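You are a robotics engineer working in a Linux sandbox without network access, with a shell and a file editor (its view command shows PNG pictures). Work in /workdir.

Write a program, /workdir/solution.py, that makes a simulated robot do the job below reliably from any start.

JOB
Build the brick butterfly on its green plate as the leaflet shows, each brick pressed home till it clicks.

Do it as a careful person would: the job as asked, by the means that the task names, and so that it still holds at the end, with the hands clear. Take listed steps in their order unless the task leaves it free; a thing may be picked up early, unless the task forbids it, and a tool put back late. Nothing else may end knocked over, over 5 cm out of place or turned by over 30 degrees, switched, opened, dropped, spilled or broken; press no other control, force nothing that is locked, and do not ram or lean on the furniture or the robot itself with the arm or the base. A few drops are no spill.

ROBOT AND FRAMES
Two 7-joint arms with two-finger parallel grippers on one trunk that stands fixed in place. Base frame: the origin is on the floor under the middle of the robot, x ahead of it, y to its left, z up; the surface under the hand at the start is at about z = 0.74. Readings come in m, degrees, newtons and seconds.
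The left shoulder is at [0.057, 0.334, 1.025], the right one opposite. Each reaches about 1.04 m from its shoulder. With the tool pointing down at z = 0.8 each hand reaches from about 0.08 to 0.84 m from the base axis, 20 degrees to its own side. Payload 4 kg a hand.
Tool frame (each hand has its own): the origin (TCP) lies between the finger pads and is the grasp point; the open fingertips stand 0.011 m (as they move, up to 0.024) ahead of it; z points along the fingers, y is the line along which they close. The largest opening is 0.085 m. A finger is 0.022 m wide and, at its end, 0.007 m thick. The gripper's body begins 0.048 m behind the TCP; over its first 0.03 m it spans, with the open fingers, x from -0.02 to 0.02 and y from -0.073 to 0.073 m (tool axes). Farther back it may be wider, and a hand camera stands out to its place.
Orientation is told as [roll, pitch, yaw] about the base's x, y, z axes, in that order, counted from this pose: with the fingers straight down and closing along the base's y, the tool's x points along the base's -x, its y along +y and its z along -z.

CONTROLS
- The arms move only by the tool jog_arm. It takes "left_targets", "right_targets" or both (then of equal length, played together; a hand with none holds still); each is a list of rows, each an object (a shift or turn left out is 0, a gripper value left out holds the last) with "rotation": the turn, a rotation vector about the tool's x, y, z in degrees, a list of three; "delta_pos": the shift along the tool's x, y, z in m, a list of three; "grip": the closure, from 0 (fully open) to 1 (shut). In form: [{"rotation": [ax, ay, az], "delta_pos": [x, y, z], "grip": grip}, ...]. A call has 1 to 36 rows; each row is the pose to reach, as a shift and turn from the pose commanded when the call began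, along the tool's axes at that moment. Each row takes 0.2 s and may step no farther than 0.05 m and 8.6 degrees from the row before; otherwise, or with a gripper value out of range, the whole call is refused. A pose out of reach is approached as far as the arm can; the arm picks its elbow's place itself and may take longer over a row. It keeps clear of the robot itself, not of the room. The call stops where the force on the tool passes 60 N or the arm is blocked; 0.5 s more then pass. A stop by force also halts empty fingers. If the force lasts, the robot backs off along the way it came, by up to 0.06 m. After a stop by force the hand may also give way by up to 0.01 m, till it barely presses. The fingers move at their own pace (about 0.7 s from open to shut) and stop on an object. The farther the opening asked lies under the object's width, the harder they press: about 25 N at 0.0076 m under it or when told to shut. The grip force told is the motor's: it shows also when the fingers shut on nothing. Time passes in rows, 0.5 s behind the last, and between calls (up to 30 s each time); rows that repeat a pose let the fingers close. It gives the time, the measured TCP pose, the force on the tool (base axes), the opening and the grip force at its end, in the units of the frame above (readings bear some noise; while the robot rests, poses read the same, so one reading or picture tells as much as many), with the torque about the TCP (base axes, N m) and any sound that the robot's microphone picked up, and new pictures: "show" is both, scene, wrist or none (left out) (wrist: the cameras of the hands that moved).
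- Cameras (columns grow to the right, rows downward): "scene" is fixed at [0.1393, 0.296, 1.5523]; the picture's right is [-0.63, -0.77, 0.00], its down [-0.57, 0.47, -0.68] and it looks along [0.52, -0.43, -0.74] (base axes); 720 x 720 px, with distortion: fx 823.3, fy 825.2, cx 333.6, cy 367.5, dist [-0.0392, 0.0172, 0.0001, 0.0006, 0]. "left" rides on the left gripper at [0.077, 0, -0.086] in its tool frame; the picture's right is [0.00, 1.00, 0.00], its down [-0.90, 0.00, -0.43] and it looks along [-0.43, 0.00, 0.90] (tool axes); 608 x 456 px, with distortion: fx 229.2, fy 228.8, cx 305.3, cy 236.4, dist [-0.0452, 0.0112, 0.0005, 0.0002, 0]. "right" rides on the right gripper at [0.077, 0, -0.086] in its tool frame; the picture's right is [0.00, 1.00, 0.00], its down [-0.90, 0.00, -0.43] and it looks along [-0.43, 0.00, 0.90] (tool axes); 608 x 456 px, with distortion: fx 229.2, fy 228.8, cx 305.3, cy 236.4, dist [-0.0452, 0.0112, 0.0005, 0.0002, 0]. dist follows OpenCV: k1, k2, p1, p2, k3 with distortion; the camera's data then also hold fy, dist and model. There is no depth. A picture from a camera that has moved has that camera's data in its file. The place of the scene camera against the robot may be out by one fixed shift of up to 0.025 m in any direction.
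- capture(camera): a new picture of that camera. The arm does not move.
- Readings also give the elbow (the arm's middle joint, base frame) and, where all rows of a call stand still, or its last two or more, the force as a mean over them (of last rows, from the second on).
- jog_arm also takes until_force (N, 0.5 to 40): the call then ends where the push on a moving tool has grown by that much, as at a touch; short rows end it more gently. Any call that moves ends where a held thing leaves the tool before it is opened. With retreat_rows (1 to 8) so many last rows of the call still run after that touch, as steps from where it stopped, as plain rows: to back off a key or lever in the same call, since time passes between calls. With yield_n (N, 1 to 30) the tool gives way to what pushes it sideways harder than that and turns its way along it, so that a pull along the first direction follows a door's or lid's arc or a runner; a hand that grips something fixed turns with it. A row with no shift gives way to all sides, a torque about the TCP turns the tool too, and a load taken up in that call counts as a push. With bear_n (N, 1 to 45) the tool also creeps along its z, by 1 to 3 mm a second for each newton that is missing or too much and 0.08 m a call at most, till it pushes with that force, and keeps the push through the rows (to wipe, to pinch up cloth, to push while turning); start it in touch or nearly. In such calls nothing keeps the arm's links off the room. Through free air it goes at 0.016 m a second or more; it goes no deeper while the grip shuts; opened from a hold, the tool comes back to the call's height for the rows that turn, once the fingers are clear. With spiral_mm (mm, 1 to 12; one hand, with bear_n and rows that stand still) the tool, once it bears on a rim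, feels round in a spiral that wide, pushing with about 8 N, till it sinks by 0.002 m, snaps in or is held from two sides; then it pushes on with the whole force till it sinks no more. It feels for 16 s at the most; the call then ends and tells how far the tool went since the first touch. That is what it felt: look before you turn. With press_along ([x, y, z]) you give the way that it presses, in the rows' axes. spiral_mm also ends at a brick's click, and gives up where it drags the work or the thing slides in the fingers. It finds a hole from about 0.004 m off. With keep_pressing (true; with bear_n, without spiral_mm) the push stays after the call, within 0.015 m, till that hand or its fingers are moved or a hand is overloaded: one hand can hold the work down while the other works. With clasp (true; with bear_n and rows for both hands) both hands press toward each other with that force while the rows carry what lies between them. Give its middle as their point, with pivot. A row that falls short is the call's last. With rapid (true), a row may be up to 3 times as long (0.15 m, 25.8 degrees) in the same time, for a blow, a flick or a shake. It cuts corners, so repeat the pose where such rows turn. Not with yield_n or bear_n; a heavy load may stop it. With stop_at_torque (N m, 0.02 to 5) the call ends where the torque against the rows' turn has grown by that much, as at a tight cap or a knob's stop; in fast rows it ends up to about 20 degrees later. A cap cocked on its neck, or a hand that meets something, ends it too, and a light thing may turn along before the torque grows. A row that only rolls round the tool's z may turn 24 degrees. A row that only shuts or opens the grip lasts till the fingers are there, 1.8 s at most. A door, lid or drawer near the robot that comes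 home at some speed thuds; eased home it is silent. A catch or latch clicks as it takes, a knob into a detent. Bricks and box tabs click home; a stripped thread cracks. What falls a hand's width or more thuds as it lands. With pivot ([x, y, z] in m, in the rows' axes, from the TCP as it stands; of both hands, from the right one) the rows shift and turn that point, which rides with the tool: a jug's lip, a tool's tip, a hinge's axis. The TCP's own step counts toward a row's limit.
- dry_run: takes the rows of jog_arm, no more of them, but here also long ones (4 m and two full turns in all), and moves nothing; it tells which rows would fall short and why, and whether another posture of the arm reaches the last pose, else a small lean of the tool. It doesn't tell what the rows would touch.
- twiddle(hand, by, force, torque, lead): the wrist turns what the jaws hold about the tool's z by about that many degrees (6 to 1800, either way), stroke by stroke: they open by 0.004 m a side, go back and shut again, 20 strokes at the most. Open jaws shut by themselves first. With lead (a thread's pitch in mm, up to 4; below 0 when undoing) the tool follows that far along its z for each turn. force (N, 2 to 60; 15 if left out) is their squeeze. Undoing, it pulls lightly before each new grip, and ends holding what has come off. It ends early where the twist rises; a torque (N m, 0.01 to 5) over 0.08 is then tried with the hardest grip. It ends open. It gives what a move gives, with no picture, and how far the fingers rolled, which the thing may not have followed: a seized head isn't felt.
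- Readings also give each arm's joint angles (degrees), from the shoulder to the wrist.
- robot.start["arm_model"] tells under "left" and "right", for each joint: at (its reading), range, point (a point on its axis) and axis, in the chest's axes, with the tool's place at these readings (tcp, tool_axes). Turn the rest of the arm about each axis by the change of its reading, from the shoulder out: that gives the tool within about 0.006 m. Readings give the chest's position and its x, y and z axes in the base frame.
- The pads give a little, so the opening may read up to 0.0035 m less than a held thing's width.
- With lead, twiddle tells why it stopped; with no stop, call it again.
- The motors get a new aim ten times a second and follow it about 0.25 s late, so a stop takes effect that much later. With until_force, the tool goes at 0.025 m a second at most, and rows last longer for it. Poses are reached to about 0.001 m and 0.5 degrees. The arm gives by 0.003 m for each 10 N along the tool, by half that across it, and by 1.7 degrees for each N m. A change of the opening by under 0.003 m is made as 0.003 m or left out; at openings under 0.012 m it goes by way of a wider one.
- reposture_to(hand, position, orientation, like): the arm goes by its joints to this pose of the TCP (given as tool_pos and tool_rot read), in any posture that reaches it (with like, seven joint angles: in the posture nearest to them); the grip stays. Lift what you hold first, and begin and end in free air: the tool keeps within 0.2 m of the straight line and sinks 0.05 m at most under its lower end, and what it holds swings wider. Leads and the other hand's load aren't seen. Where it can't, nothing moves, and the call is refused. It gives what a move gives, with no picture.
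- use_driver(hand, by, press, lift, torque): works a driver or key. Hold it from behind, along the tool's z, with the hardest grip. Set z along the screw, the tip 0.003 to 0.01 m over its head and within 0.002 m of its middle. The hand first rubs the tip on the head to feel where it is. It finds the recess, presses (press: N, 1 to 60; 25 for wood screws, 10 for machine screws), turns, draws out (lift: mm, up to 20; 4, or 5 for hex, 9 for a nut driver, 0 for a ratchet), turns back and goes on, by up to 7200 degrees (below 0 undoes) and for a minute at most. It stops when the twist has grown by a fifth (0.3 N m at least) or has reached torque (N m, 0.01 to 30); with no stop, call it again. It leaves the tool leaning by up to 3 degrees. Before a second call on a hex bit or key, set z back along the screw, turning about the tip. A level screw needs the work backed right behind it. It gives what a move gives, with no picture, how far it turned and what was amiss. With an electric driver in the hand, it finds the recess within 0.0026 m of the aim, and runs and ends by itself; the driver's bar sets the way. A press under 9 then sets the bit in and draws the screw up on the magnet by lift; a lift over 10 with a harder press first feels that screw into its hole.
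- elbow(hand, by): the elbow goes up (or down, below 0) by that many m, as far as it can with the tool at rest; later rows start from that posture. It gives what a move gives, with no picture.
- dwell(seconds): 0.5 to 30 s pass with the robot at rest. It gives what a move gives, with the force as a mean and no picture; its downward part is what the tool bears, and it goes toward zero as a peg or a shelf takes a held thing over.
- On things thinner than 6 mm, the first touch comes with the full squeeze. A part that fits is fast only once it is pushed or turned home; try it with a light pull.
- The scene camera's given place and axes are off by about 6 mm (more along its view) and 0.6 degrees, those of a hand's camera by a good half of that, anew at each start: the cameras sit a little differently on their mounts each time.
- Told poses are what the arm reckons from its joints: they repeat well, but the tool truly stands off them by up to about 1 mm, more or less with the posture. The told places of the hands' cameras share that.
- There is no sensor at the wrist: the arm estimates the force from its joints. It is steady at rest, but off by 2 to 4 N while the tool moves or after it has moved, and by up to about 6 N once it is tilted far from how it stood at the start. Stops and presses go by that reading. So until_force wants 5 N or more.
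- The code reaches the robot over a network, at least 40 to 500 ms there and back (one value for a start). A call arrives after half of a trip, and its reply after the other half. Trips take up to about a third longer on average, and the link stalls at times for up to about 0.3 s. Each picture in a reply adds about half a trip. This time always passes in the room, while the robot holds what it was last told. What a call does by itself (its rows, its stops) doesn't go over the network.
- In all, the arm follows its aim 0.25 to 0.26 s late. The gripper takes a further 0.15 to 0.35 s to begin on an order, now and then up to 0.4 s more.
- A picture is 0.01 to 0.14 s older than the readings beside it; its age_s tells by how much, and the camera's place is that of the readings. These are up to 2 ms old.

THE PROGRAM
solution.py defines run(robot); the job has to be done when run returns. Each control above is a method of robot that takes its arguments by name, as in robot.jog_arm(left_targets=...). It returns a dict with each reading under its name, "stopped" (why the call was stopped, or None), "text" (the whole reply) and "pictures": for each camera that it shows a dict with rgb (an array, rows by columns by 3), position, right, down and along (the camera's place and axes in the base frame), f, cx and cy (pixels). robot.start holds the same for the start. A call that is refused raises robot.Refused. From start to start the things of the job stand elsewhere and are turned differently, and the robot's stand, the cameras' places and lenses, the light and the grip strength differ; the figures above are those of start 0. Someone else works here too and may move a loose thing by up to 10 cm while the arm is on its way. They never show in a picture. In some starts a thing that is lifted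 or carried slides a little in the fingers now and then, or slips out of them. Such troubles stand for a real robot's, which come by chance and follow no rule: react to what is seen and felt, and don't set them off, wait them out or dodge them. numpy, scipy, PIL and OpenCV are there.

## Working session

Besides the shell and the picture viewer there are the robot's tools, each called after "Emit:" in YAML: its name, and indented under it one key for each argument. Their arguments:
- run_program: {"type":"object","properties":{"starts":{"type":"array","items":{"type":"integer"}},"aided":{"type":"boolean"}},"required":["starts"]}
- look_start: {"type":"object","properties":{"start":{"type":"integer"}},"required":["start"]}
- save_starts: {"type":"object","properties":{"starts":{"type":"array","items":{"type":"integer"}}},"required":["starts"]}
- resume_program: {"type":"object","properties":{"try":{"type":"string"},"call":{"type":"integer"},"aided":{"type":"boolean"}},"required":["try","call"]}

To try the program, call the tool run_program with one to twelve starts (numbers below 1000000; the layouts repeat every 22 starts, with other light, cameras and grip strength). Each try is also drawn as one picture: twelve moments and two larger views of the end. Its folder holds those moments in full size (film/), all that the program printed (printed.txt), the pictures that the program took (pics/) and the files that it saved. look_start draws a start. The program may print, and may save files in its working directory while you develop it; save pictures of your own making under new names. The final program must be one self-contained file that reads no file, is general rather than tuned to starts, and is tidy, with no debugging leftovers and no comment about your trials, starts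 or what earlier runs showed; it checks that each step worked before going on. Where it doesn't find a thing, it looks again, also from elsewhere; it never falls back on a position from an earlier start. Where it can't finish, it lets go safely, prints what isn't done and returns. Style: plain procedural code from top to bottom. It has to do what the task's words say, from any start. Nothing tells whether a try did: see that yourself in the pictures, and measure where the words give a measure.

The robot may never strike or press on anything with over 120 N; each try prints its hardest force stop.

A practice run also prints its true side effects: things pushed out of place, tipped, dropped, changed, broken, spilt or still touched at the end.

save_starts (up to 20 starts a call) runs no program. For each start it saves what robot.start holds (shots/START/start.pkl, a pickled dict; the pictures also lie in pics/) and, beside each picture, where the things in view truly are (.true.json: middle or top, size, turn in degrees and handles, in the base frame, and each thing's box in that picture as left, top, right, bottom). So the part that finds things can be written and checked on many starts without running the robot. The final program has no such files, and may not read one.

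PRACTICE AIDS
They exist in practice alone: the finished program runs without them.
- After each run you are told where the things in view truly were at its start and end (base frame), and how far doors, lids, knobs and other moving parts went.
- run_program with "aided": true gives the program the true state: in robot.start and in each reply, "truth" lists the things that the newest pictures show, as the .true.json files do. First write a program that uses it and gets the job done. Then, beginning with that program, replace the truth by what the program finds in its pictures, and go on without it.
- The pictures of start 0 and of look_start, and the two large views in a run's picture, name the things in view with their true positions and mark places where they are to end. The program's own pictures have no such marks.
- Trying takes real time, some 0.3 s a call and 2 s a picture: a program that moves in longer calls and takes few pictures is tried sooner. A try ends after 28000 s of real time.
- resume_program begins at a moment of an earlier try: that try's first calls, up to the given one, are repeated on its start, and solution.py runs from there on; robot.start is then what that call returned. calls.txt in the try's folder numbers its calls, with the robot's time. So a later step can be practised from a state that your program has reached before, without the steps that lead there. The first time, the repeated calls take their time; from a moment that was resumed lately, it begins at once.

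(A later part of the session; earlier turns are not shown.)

Emit:
run_program:
  starts: [3,14]

```text
start 3: the program crashed; ended at 15 s after 5 calls; force stops 0; side effects: none; picture: runs/013_start3/film.png
truly, at the start (base frame, m): green base plate middle [0.703, -0.27, 0.745], turned -86.0 degrees; black two-by-three brick middle [0.751, 0.077, 0.752], turned -114.0 degrees; black two-by-three brick middle [0.565, -0.22, 0.752], turned 148.0 degrees; purple two-by-three brick middle [0.682, 0.006, 0.752], turned 156.0 degrees; purple two-by-three brick middle [0.658, 0.073, 0.752], turned -103.0 degrees; orange two-by-two brick middle [0.743, -0.613, 0.752], turned 53.0 degrees; orange two-by-two brick middle [0.649, -0.61, 0.752], turned 105.0 degrees; purple two-by-three brick middle [0.568, -0.496, 0.752], turned -155.0 degrees; purple two-by-three brick middle [0.542, -0.03, 0.752], turned -126.0 degrees; orange two-by-two sloped brick middle [0.61, -0.432, 0.752], turned 89.0 degrees; orange two-by-two sloped brick middle [0.712, 0.221, 0.752], turned -134.0 degrees; pink two-by-two brick middle [0.586, -0.594, 0.752], turned -50.0 degrees; pink two-by-two brick middle [0.661, -0.05, 0.752], turned 92.0 degrees; black two-by-two sloped brick middle [0.558, -0.338, 0.752], turned -17.0 degrees; yellow two-by-two brick middle [0.678, -0.545, 0.752], turned 51.0 degrees; black two-by-two brick middle [0.632, 0.175, 0.752], turned -162.0 degrees
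truly, at the end (base frame, m): green base plate middle [0.703, -0.27, 0.745], turned -86.0 degrees; black two-by-three brick middle [0.751, 0.077, 0.752], turned -114.0 degrees; black two-by-three brick middle [0.565, -0.22, 0.752], turned 148.0 degrees; purple two-by-three brick middle [0.682, 0.006, 0.752], turned 156.0 degrees; purple two-by-three brick middle [0.658, 0.073, 0.752], turned -103.0 degrees; orange two-by-two brick middle [0.743, -0.613, 0.752], turned 53.0 degrees; orange two-by-two brick middle [0.649, -0.61, 0.752], turned 105.0 degrees; purple two-by-three brick middle [0.568, -0.496, 0.752], turned -155.0 degrees; purple two-by-three brick middle [0.542, -0.03, 0.752], turned -126.0 degrees; orange two-by-two sloped brick middle [0.61, -0.432, 0.752], turned 89.0 degrees; orange two-by-two sloped brick middle [0.712, 0.221, 0.752], turned -134.0 degrees; pink two-by-two brick middle [0.586, -0.594, 0.752], turned -50.0 degrees; pink two-by-two brick middle [0.661, -0.05, 0.752], turned 92.0 degrees; black two-by-two sloped brick middle [0.558, -0.338, 0.752], turned -17.0 degrees; yellow two-by-two brick middle [0.678, -0.545, 0.752], turned 51.0 degrees; black two-by-two brick middle [0.632, 0.175, 0.752], turned -162.0 degrees
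Traceback (most recent call last):
  File "solution.py", line 1163, in run
    prepare(s)
    ~~~~~~~^^^
  File "solution.py", line 1135, in prepare
    resurvey(s)
    ~~~~~~~~^^^
  File "solution.py", line 938, in resurvey
    if s.surveys > 14 or not any(survey(s) for _ in range(3)):
                             ~~~^^^^^^^^^^^^^^^^^^^^^^^^^^^^^
  File "solution.py", line 938, in <genexpr>
    if s.surveys > 14 or not any(survey(s) for _ in range(3)):
                                 ~~~~~~^^^
  File "solution.py", line 642, in survey
    views.append(look(s, hand))
                 ~~~~^^^^^^^^^
  File "solution.py", line 472, in look
    view = make_view(s, hand, s.reading["pictures"][hand])
  File "solution.py", line 204, in make_view
    view = SimpleNamespace(T=frame(picture["position"], axes) @ s.mount[hand], tool=tool(s, hand),
                                                                                    ~~~~^^^^^^^^^
  File "solution.py", line 359, in tool
    R = Rotation.from_euler("xyz", s.reading[hand + "_tool_rot"], degrees=True).as_matrix()
                                   ~~~~~~~~~^^^^^^^^^^^^^^^^^^^^
KeyError: 'left_tool_rot'

start 14: the program crashed; ended at 15 s after 5 calls; force stops 0; side effects: none; picture: runs/013_start14/film.png
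truly, at the start (base frame, m): green base plate middle [0.651, -0.212, 0.745], turned 33.0 degrees; black two-by-three brick middle [0.642, 0.257, 0.752], turned -164.0 degrees; black two-by-three brick middle [0.605, -0.444, 0.752], turned 63.0 degrees; purple two-by-three brick middle [0.639, 0.131, 0.752], turned 153.0 degrees; purple two-by-three brick middle [0.568, 0.159, 0.752], turned 107.0 degrees; orange two-by-two brick middle [0.801, -0.514, 0.752], turned -63.0 degrees; orange two-by-two brick middle [0.675, -0.369, 0.752], turned -33.0 degrees; purple two-by-three brick middle [0.652, -0.668, 0.752], turned -95.0 degrees; purple two-by-three brick middle [0.585, -0.053, 0.752], turned -76.0 degrees; orange two-by-two sloped brick middle [0.873, -0.453, 0.752], turned 160.0 degrees; orange two-by-two sloped brick middle [0.838, 0.175, 0.752], turned 66.0 degrees; pink two-by-two brick middle [0.747, -0.36, 0.752], turned 71.0 degrees; pink two-by-two brick middle [0.516, 0.069, 0.752], turned -176.0 degrees; black two-by-two sloped brick middle [0.667, -0.598, 0.752], turned 7.0 degrees; yellow two-by-two brick middle [0.801, -0.057, 0.752], turned 149.0 degrees; black two-by-two brick middle [0.721, 0.196, 0.752], turned 5.0 degrees
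truly, at the end (base frame, m): green base plate middle [0.651, -0.212, 0.745], turned 33.0 degrees; black two-by-three brick middle [0.642, 0.257, 0.752], turned -164.0 degrees; black two-by-three brick middle [0.605, -0.444, 0.752], turned 63.0 degrees; purple two-by-three brick middle [0.639, 0.131, 0.752], turned 153.0 degrees; purple two-by-three brick middle [0.568, 0.159, 0.752], turned 107.0 degrees; orange two-by-two brick middle [0.801, -0.514, 0.752], turned -63.0 degrees; orange two-by-two brick middle [0.675, -0.369, 0.752], turned -33.0 degrees; purple two-by-three brick middle [0.652, -0.668, 0.752], turned -95.0 degrees; purple two-by-three brick middle [0.585, -0.053, 0.752], turned -76.0 degrees; orange two-by-two sloped brick middle [0.873, -0.453, 0.752], turned 160.0 degrees; orange two-by-two sloped brick middle [0.838, 0.175, 0.752], turned 66.0 degrees; pink two-by-two brick middle [0.747, -0.36, 0.752], turned 71.0 degrees; pink two-by-two brick middle [0.516, 0.069, 0.752], turned -176.0 degrees; black two-by-two sloped brick middle [0.667, -0.598, 0.752], turned 7.0 degrees; yellow two-by-two brick middle [0.801, -0.057, 0.752], turned 149.0 degrees; black two-by-two brick middle [0.721, 0.196, 0.752], turned 5.0 degrees
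Traceback (most recent call last):
  File "solution.py", line 1163, in run
    prepare(s)
    ~~~~~~~^^^
  File "solution.py", line 1135, in prepare
    resurvey(s)
    ~~~~~~~~^^^
  File "solution.py", line 938, in resurvey
    if s.surveys > 14 or not any(survey(s) for _ in range(3)):
                             ~~~^^^^^^^^^^^^^^^^^^^^^^^^^^^^^
  File "solution.py", line 938, in <genexpr>
    if s.surveys > 14 or not any(survey(s) for _ in range(3)):
                                 ~~~~~~^^^
  File "solution.py", line 642, in survey
    views.append(look(s, hand))
                 ~~~~^^^^^^^^^
  File "solution.py", line 472, in look
    view = make_view(s, hand, s.reading["pictures"][hand])
  File "solution.py", line 204, in make_view
    view = SimpleNamespace(T=frame(picture["position"], axes) @ s.mount[hand], tool=tool(s, hand),
                                                                                    ~~~~^^^^^^^^^
  File "solution.py", line 359, in tool
    R = Rotation.from_euler("xyz", s.reading[hand + "_tool_rot"], degrees=True).as_matrix()
                                   ~~~~~~~~~^^^^^^^^^^^^^^^^^^^^
KeyError: 'left_tool_rot'
```

```bash
cd /workdir && ls dev runs && wc -l dev/*.py
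```

```text
dev:
build.py
c1.py
c2.py
data.py
ex.py
geo.py
head.py
leaf.py
mv.py
off.py
p1_geo.py
p2_see.py
p3_fit.py
p4_move.py
p5_survey.py
p6_find.py
p7_handle.py
p8_build.py
rec.py
t1.py
t2.py
t3.py
t4.py
vis0.py

runs:
003_start7
004_start3
005_start3
006_start3
007_start3
008_start3
009_start3
010_start0
010_start10
010_start12
010_start14
010_start20
010_start8
011_start0
012_start1
012_start10
012_start12
012_start14
012_start17
012_start19
012_start2
012_start21
012_start4
012_start5
012_start7
012_start8
013_start14
013_start3
    7 dev/build.py
   27 dev/c1.py
   23 dev/c2.py
    8 dev/data.py
   69 dev/ex.py
   12 dev/geo.py
   61 dev/head.py
   20 dev/leaf.py
   24 dev/mv.py
   17 dev/off.py
   41 dev/p1_geo.py
   88 dev/p2_see.py
  136 dev/p3_fit.py
  123 dev/p4_move.py
   75 dev/p5_survey.py
  194 dev/p6_find.py
  242 dev/p7_handle.py
  173 dev/p8_build.py
   21 dev/rec.py
   29 dev/t1.py
   28 dev/t2.py
    6 dev/t3.py
   16 dev/t4.py
   93 dev/vis0.py
 1533 total
```

```bash
cd /workdir && cat dev/head.py dev/p1_geo.py dev/p2_see.py dev/p3_fit.py dev/rec.py dev/build.py dev/off.py
```

```text
"""Builds the brick butterfly of the leaflet on its green plate."""
from functools import lru_cache
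from types import SimpleNamespace

import cv2
import numpy as np
from numpy.linalg import inv, norm
from scipy import ndimage
from scipy.optimize import least_squares
from scipy.spatial import ConvexHull, cKDTree
from scipy.spatial.transform import Rotation
from scipy.stats import theilslopes

# Bricks, in metres. A brick's frame lies in the middle of its underside; a slope falls toward its +x.
PITCH, GAP = 0.016, 0.00025
BODY, PLATE, LIP = 0.0192, 0.0064, 0.0064
STUD_HEIGHT, STUD_RADIUS, HOLE_RADIUS = 0.004, 0.0046, 0.0029
STUDS = {"plate": (10, 10), "2x3": (3, 2), "2x2": (2, 2), "slope": (2, 2), "round": (1, 1)}
SYMMETRY = {"plate": 90, "2x3": 180, "2x2": 90, "slope": 360, "round": 360}

# The leaflet, step by step: colour, kind, column and row of the middle as seen from above, layer, turn,
# and the grip that leaves room for the fingers (closing along the brick's x or y, or on its studs).
LEAFLET = [
    (2, "black", "2x3", 4.5, 3.0, 0, 0, "y"),
    (2, "black", "2x3", 4.5, 6.0, 0, 0, "y"),
    (3, "purple", "2x3", 2.0, 3.5, 0, 90, "y"),
    (3, "purple", "2x3", 7.0, 3.5, 0, 90, "y"),
    (4, "orange", "2x2", 2.5, 6.5, 0, 90, "y"),
    (4, "orange", "2x2", 6.5, 6.5, 0, 90, "y"),
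    (5, "purple", "2x3", 1.0, 1.5, 0, 90, "x"),
    (5, "purple", "2x3", 8.0, 1.5, 0, 90, "x"),
    (6, "orange", "slope", 2.5, 6.5, 1, 90, "y"),
    (6, "orange", "slope", 6.5, 6.5, 1, -90, "y"),
    (7, "pink", "2x2", 1.5, 2.5, 1, 0, "y"),
    (7, "pink", "2x2", 7.5, 2.5, 1, 0, "y"),
    (8, "black", "slope", 4.5, 6.5, 1, 180, "studs"),
    (8, "yellow", "2x2", 4.5, 4.5, 1, 0, "y"),
    (9, "black", "2x2", 4.5, 2.5, 1, 0, "y"),
    (10, "white", "round", 1.0, 2.0, 2, 0, "y"),
    (10, "white", "round", 8.0, 2.0, 2, 0, "y"),
    (11, "black", "slope", 4.5, 2.5, 2, 180, "y"),
    (12, "red", "round", 4.0, 2.0, 3, 90, "y"),
    (12, "red", "round", 5.0, 2.0, 3, 90, "y"),
]

# Robot and room.
TABLE = 0.74
FULL_OPENING = 0.085
FINGER_HALF_WIDTH = 0.011
REACH = 0.70
WRIST = 0.31

# Pixel labels.
LABELS = ["hidden", "wood", "grey", "edge", "black", "white", "green", "purple", "pink", "red", "orange", "yellow"]
HIDDEN, WOOD, GREY, EDGE, BLACK, WHITE, GREEN, PURPLE, PINK, RED, ORANGE, YELLOW = range(len(LABELS))
WOOD_TINT = np.array([0.15, 0, -0.19])
CELL = 0.002


class Stuck(Exception):
    """The job can't be carried on."""
def frame(p=(0, 0, 0), R=np.eye(3)):
    T = np.eye(4)
    T[:3, :3], T[:3, 3] = R, p
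    return T


def turn(axis, degrees):
    return frame(R=Rotation.from_euler(axis, degrees, degrees=True).as_matrix())


def flat(x, y, z, yaw=0.0):
    return frame((x, y, z)) @ turn("z", yaw)


def nudge(v):
    return frame(v[:3], Rotation.from_rotvec(v[3:]).as_matrix())


def six(T):
    return np.r_[T[:3, 3], Rotation.from_matrix(T[:3, :3]).as_rotvec()]


def apply(T, points):
    return points @ T[:3, :3].T + T[:3, 3]


def raised(T, dz):
    return frame((0, 0, dz)) @ T


def yaw_of(T):
    return np.degrees(np.arctan2(T[1, 0], T[0, 0]))


def nearest(angle, to, period=360):
    return angle + period * round((to - angle) / period)


def hand_pose(x, y, z, heading, lean=0.0):
    """Tool pose with its camera toward `heading` and its fingers leaning that way from straight down."""
    return flat(x, y, z, heading) @ turn("x", 180) @ turn("y", lean)
def fingertip(opening):
    """How far the fingertips stand ahead of the TCP."""
    return np.interp(opening, [0.017, 0.032, 0.049, 0.068, 0.085], [0.024, 0.0233, 0.021, 0.017, 0.011])


def finger_solids(opening):
    """Corners of the pads and of the links behind them, in the tool frame."""
    y, tip = opening / 2, fingertip(opening)
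    pad = [(FINGER_HALF_WIDTH, y, y + 0.007, tip), (FINGER_HALF_WIDTH, y, y + 0.016, tip - 0.033)]
    link = [(0.019, 0, y + 0.024, tip - 0.033), (0.02, 0, 0.075, -0.045), (0.03, 0, 0.075, -0.075)]
    return [np.array([(a * x, side * b, z) for x, inner, outer, z in part for a in (-1, 1) for b in (inner, outer)])
            for part in (pad, link) for side in (-1, 1)]


def project(view, points):
    c = (points - view.T[:3, 3]) @ view.T[:3, :3]
    z = np.maximum(c[..., 2], 1e-3)
    x, y = c[..., 0] / z, c[..., 1] / z
    k1, k2, p1, p2, k3 = view.dist
    r2 = np.minimum(x * x + y * y, 6)
    gain = 1 + r2 * (k1 + r2 * (k2 + r2 * k3))
    u = x * gain + 2 * p1 * x * y + p2 * (r2 + 2 * x * x)
    v = y * gain + 2 * p2 * x * y + p1 * (r2 + 2 * y * y)
    return np.stack([u, v], -1) * view.focal + view.centre


def sample(image, uv):
    flat_uv = uv.reshape(-1, 2).astype(np.float32)
    grid = np.vstack([flat_uv, np.zeros((256 - len(flat_uv) % 256, 2), np.float32)]).reshape(-1, 256, 2)
    values = cv2.remap(image, grid, None, cv2.INTER_CUBIC, borderMode=cv2.BORDER_REPLICATE)
    return values.reshape(-1, 3)[:len(flat_uv)].reshape(uv.shape[:-1] + (3,))


def label_at(view, points):
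    u, v = np.moveaxis(np.round(project(view, points)).astype(int), -1, 0)
    return view.labels[np.clip(v, 0, view.labels.shape[0] - 1), np.clip(u, 0, view.labels.shape[1] - 1)]


def outline(view, points):
    """Mask of the pixels that the convex hull of the points covers."""
    hull = cv2.convexHull(np.round(np.clip(project(view, points), -2000, 2000) * 16).astype(np.int32))
    return cv2.fillConvexPoly(np.zeros(view.image.shape[:2], np.uint8), hull, 1, cv2.LINE_8, 4) > 0


def floor_grid(xs, ys, z):
    x, y = np.meshgrid(xs, ys, indexing="ij")
    return np.dstack([x, y, np.full_like(x, z)])


def label_pixels(image, hidden, balance):
    """Name each pixel's colour. Hue is taken in linear light, where glare doesn't change it, and brightness is
    measured against the wood nearby."""
    smooth = (cv2.GaussianBlur(image, (0, 0), 0.9) + 8) * balance
    r, g, b = np.moveaxis(smooth ** 2.2, -1, 0)
    hue = np.degrees(np.arctan2(np.sqrt(3) * (g - b), 2 * r - g - b))
    vivid = np.log(smooth.max(-1) / smooth.min(-1))
    light = np.log(smooth).mean(-1)
    woodlike = (hue > 5) & (hue < 55) & (vivid > 0.13) & (vivid < 0.62) & ~hidden
    weight = woodlike + 1e-6
    light -= cv2.GaussianBlur(light * weight, (0, 0), 25) / cv2.GaussianBlur(weight, (0, 0), 25)
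    labels = np.where(woodlike, WOOD, GREY).astype(np.uint8)
    labels[np.hypot(*np.gradient(light)) > 0.04] = EDGE
    labels[(light < np.where(woodlike, -0.8, -0.25)) & (vivid < 0.4)] = BLACK
    labels[(light > 0.38) & (vivid < 0.3)] = WHITE
    labels[(hue > 19) & (hue < 50) & ((vivid > 0.65) | (vivid > 0.38) & (light > 0.4))] = YELLOW
    for label, low, high, least in ((GREEN, 105, 160, 0.2), (PURPLE, -118, -80, 0.3), (PINK, -45, -8, 0.25),
                                    (RED, -8, 5, 0.6), (ORANGE, 5, 19, 0.48)):
        labels[(hue > low) & (hue <= high) & (vivid > least)] = label
    labels[hidden] = HIDDEN
    return labels


def make_view(s, hand, picture):
    axes = Rotation.from_matrix(np.array([picture["right"], picture["down"], picture["along"]]).T).as_matrix()
    view = SimpleNamespace(T=frame(picture["position"], axes) @ s.mount[hand], tool=tool(s, hand),
                           focal=np.array([picture["f"], picture["fy"]]), dist=picture["dist"],
                           centre=np.array([picture["cx"], picture["cy"]]),
                           image=cv2.GaussianBlur(picture["rgb"].astype(np.float32), (0, 0), 0.6))
    fingers = [outline(view, apply(view.tool, part)) for part in finger_solids(s.reading[hand + "_width"])]
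    hidden = ndimage.binary_dilation(np.any(fingers, 0), iterations=4 if hand in s.calibrated else 10)
    hidden[:2], hidden[-2:], hidden[:, :2], hidden[:, -2:] = True, True, True, True
    if hand not in s.balance:
        x, y = view.T[:2, 3]
        below = floor_grid(x + np.arange(0, 0.2, 0.004), y + np.arange(-0.2, 0.2, 0.004), s.table).reshape(-1, 3)
        colours = np.log(sample(view.image, project(view, below)).clip(0) + 8)
        s.balance[hand] = np.exp(WOOD_TINT - np.median(colours - colours[:, 1:2], 0))
    view.labels = label_pixels(view.image, hidden, s.balance[hand])
    return view
def corners(kind):
    """Corners of a part's body, without its studs."""
    a, b = (n * PITCH / 2 - GAP for n in STUDS[kind])
    top = PLATE if kind == "plate" else BODY
    if kind == "round":
        return np.array([(a * np.cos(t), a * np.sin(t), z) for t in np.arange(16) * np.pi / 8 for z in (0, top)])
    side = [(-a, 0), (a, 0), (a, LIP), (0, top), (-a, top)] if kind == "slope" else [(-a, 0), (a, 0), (a, top), (-a, top)]
    return np.array([(x, y, z) for x, z in side for y in (-b, b)])


def stud_tops(kind):
    nx, ny = STUDS[kind]
    top = (PLATE if kind == "plate" else BODY) + STUD_HEIGHT
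    return np.array([((i - (nx - 1) / 2) * PITCH, (j - (ny - 1) / 2) * PITCH, top)
                     for i in range(1 if kind == "slope" else nx) for j in range(ny)])


def circle(radius, count):
    t = np.arange(count) * 2 * np.pi / count
    return radius * np.c_[np.cos(t), np.sin(t), 0 * t]


@lru_cache(None)
def hull_points(kind):
    points = np.vstack([corners(kind)] + [top + circle(STUD_RADIUS, 8) for top in stud_tops(kind)])
    return points[ConvexHull(points).vertices]


@lru_cache(None)
def faces(kind):
    return np.unique(ConvexHull(corners(kind)).equations.round(6), axis=0)


@lru_cache(None)
def edges(kind):
    """Short pieces of the edges that a picture may show: four points each, their direction, the normals of the
    faces that meet there, and whether it is the rim of a stud, which is brighter than what lies beside it."""
    pieces, planes, points = [], faces(kind), corners(kind)
    touching = np.abs(points @ planes[:, :3].T + planes[:, 3]) < 1e-5
    for i, j in zip(*np.triu_indices(len(planes), 1)):
        ends = points[touching[:, i] & touching[:, j]]
        if len(ends) == 2:
            length = norm(ends[1] - ends[0])
            along, count = (ends[1] - ends[0]) / length, 4 * max(1, round(length / 0.006))
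            margin = min(0.0008, length / 8)
            line = ends[0] + np.outer(margin + (np.arange(count) + 0.5) / count * (length - 2 * margin), along)
            pieces += [(p, [along] * 4, (planes[i, :3], planes[j, :3]), False) for p in line.reshape(-1, 4, 3)]
    for top in stud_tops(kind):
        for arc in circle(1, 24).reshape(6, 4, 3):
            for radius, way in ((HOLE_RADIUS, 1), (STUD_RADIUS, -1)):
                pieces.append((top + radius * arc, way * np.cross([0, 0, 1], arc), [(0, 0, 1)] * 2, True))
    return [np.array(column) for column in zip(*pieces)]


def unobstructed(view, points, parts):
    """Which points the camera sees past the fingers and past the parts, a list of (kind, pose)."""
    seen = label_at(view, points) != HIDDEN
    for kind, T in parts:
        planes, back = faces(kind), inv(T)
        start, eye = apply(back, points), apply(back, view.T[:3, 3])
        height = start @ planes[:, :3].T + planes[:, 3] + 0.0003
        rate = (eye - start) @ planes[:, :3].T + 1e-12
        enter = np.where(rate < 0, -height / rate, 0).max(1).clip(0)
        leave = np.where(rate > 0, -height / rate, 1).min(1).clip(None, 1)
        seen &= enter >= leave
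    return seen


def visible_edges(view, parts, T, others=()):
    """The outline and stud rims that the camera sees of parts given in the frame T."""
    found = []
    for kind, local in parts:
        points, along, normals, rim = edges(kind)
        sight = apply(inv(T @ local), view.T[:3, 3]) - points.mean(1)
        facing = np.einsum("nk,njk->nj", sight / norm(sight, axis=1, keepdims=True), normals)
        keep = np.where(rim, facing[:, 0] > 0.2, facing[:, 0] * facing[:, 1] < 0)
        found.append((apply(local, points[keep]), along[keep] @ local[:3, :3].T, rim[keep]))
    points, along, rim = (np.concatenate(column) for column in zip(*found))
    keep = unobstructed(view, apply(T, points.mean(1)), [(kind, T @ local) for kind, local in parts] + list(others))
    return points[keep], along[keep], rim[keep]


def across(view, model, T):
    """Where the edge points lie in the picture, and the directions across the edges there."""
    uv = project(view, apply(T, model[0]))
    along = project(view, apply(T, model[0] + 1e-4 * model[1])) - uv
    return uv, along[..., ::-1] * [-1, 1] / (norm(along, axis=-1, keepdims=True) + 1e-9)


def contrast(step, rim):
    return np.where(rim, step.sum(-1) / np.sqrt(3), norm(step, axis=-1))


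def edge_contrast(view, model, T):
    uv, normal = across(view, model, T)
    return contrast((sample(view.image, uv + 0.8 * normal) - sample(view.image, uv - 0.8 * normal)).mean(1), model[2])


def edge_score(view, model, T):
    return np.tanh(edge_contrast(view, model, T) / 25).sum()


def best_of(view, model, poses):
    return max(poses, key=lambda T: edge_score(view, model, T))


def edge_offsets(view, model, uv, normal, span):
    """How far each piece of edge lies from where the picture shows it, and how clear it is there."""
    steps = np.arange(-span - 1, span + 1.01, 0.5)
    profile = sample(view.image, uv[:, :, None] + normal[:, :, None] * steps[:, None]).mean(1)
    response = contrast(profile[:, 2:] - profile[:, :-2], model[2][:, None])
    before, middle, after, steps = response[:, :-2], response[:, 1:-1], response[:, 2:], steps[2:-2]
    peaks = np.where((middle >= before) & (middle > after), middle.clip(0), 0)
    k = np.arange(len(uv)), np.argmax(peaks * np.exp(-0.5 * (steps / span) ** 2), 1)
    offset = steps[k[1]] + 0.25 * (before[k] - after[k]) / np.minimum(before[k] - 2 * middle[k] + after[k], -1e-6)
    return np.where(peaks[k] > 0, offset, 0), peaks[k]


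def fit(view, model, T, sigma, prior=None):
    """Refine a pose on the picture's edges; sigma tells how far it may plausibly lie from the prior, in its frame.
    Also returns the share of the edges that match."""
    prior = T if prior is None else prior
    x, sigma = six(inv(prior) @ T), np.array(sigma)
    if len(model[0]) < 10:
        return T, 0.0
    for span in (2.5, 2, 1.5, 1.5, 1.5, 1.5):
        uv, normal = across(view, model, prior @ nudge(x))
        offset, strength = edge_offsets(view, model, uv, normal, span)
        J = np.stack([((project(view, apply(prior @ nudge(x + e), model[0])) - uv) * normal).sum(-1).mean(1) / 1e-5
                      for e in np.eye(6) * 1e-5], 1)
        trust, dx = strength ** 2 / (strength ** 2 + np.median(strength) ** 2 + 1) / 0.4 ** 2, np.zeros(6)
        for _ in range(6):
            weight = trust / (1 + (3 * (offset - J @ dx) / span) ** 2) ** 2
            dx = np.linalg.solve(J.T @ (J * weight[:, None]) + np.diag(sigma ** -2), J.T @ (weight * offset) - x / sigma ** 2)
        x = x + dx
    return prior @ nudge(x), np.mean((np.abs(offset - J @ dx) < 0.7) & (strength > 2))
import pickle
np.set_printoptions(precision=2, suppress=True, linewidth=400)
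OUT=[];LOG=[];CALLS=[0,0]
def say(*a):
    if not OUT: OUT.append(open('out.txt','w'))
    print('[%d t%d]'%tuple(CALLS),*a,file=OUT[0],flush=True)
def show(T): return np.r_[T[:3,3]*1000,Rotation.from_matrix(T[:3,:3]).as_euler('xyz',degrees=True)]
def note(s,h):
    r=s.reading;CALLS[0]+=1;CALLS[1]=r['time']
    t=' | '.join(l[:130] for l in r['text'].split('\n') if not l.startswith(('time','left_','right_','chest','truth')) and 'joints allow' not in l and 'changed by as much' not in l and l.strip())
    LOG.append(dict(call=CALLS[0],hand=h,reading={k:v for k,v in r.items() if k not in('pictures','text')}))
    off=norm(s.aim[h][:3,3]-tool(s,h)[:3,3])
    if t and t!='heard: click': say('    !',h,t,'off %.1f'%(off*1000))
def keep(s,h,view):
    r=s.reading;CALLS[0]+=1;CALLS[1]=r['time']
    view.rec=dict(call=CALLS[0],hand=h,reading={k:v for k,v in r.items() if k not in('pictures','text')},pic={k:v for k,v in r['pictures'][h].items() if k!='rgb'},marks=[],
        state=pickle.loads(pickle.dumps({k:v for k,v in vars(s).items() if k not in('robot','reading','places','dbg_labels','sheet')})))
    LOG.append(view.rec)
def mark(view,model,T):
    if hasattr(view,'rec') and len(model[0]): view.rec['marks'].append(project(view,apply(T,model[0])).astype(np.float32))
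def save(): pickle.dump(LOG,open('log.pkl','wb'))
import glob,sys,os
os.chdir('/workdir/dev')
final='final' in sys.argv
parts=['head.py']+([] if final else ['rec.py'])+sorted(glob.glob('p[0-9]_*.py'))
src='\n\n\n'.join(open(p).read().strip('\n') for p in parts)+'\n'
if final: src=''.join(l for l in src.splitlines(True) if not l.rstrip().endswith('#dbg'))
open('/workdir/solution.py','w').write(src);compile(src,'solution.py','exec');print(len(src.splitlines()),'lines')
import pickle,sys,glob,json
for f in ['/workdir/dev/head.py','/workdir/dev/rec.py']+sorted(glob.glob('/workdir/dev/p[0-9]_*.py')): exec(compile(open(f).read(),f,'exec'))
from data import *
def say(*a): print(*a)
np.set_printoptions(precision=2,suppress=True,linewidth=170)
PAL=np.array([(60,0,60),(110,150,190),(128,128,128),(255,200,0),(0,0,0),(255,255,255),(0,160,0),(200,0,110),(200,150,255),(0,0,255),(0,120,255),(0,255,255)],np.uint8)
def state(): return SimpleNamespace(mount={'left':np.eye(4),'right':np.eye(4)},balance={},calibrated=[],table=.74)
def views(run,s=None):
    s=s or state();o=[]
    for tag,h,r in pickle.load(open(f'/workdir/runs/{run}/log.pkl','rb')):
        if h in r['pictures']:
            s.reading=r;v=make_view(s,h,r['pictures'][h]);v.tag=tag;v.rgb=r['pictures'][h]['rgb'];v.hand=h;o.append(v)
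    return o
def montage(ims,n,name='a',z=1):
    ims=list(ims);ims+=[ims[0]*0]*(-len(ims)%n)
    m=np.vstack([np.hstack(ims[i:i+n]) for i in range(0,len(ims),n)])
    cv2.imwrite(f'/workdir/v/{name}.png',cv2.resize(m,None,fx=z,fy=z,interpolation=cv2.INTER_AREA if z<1 else cv2.INTER_CUBIC))
```

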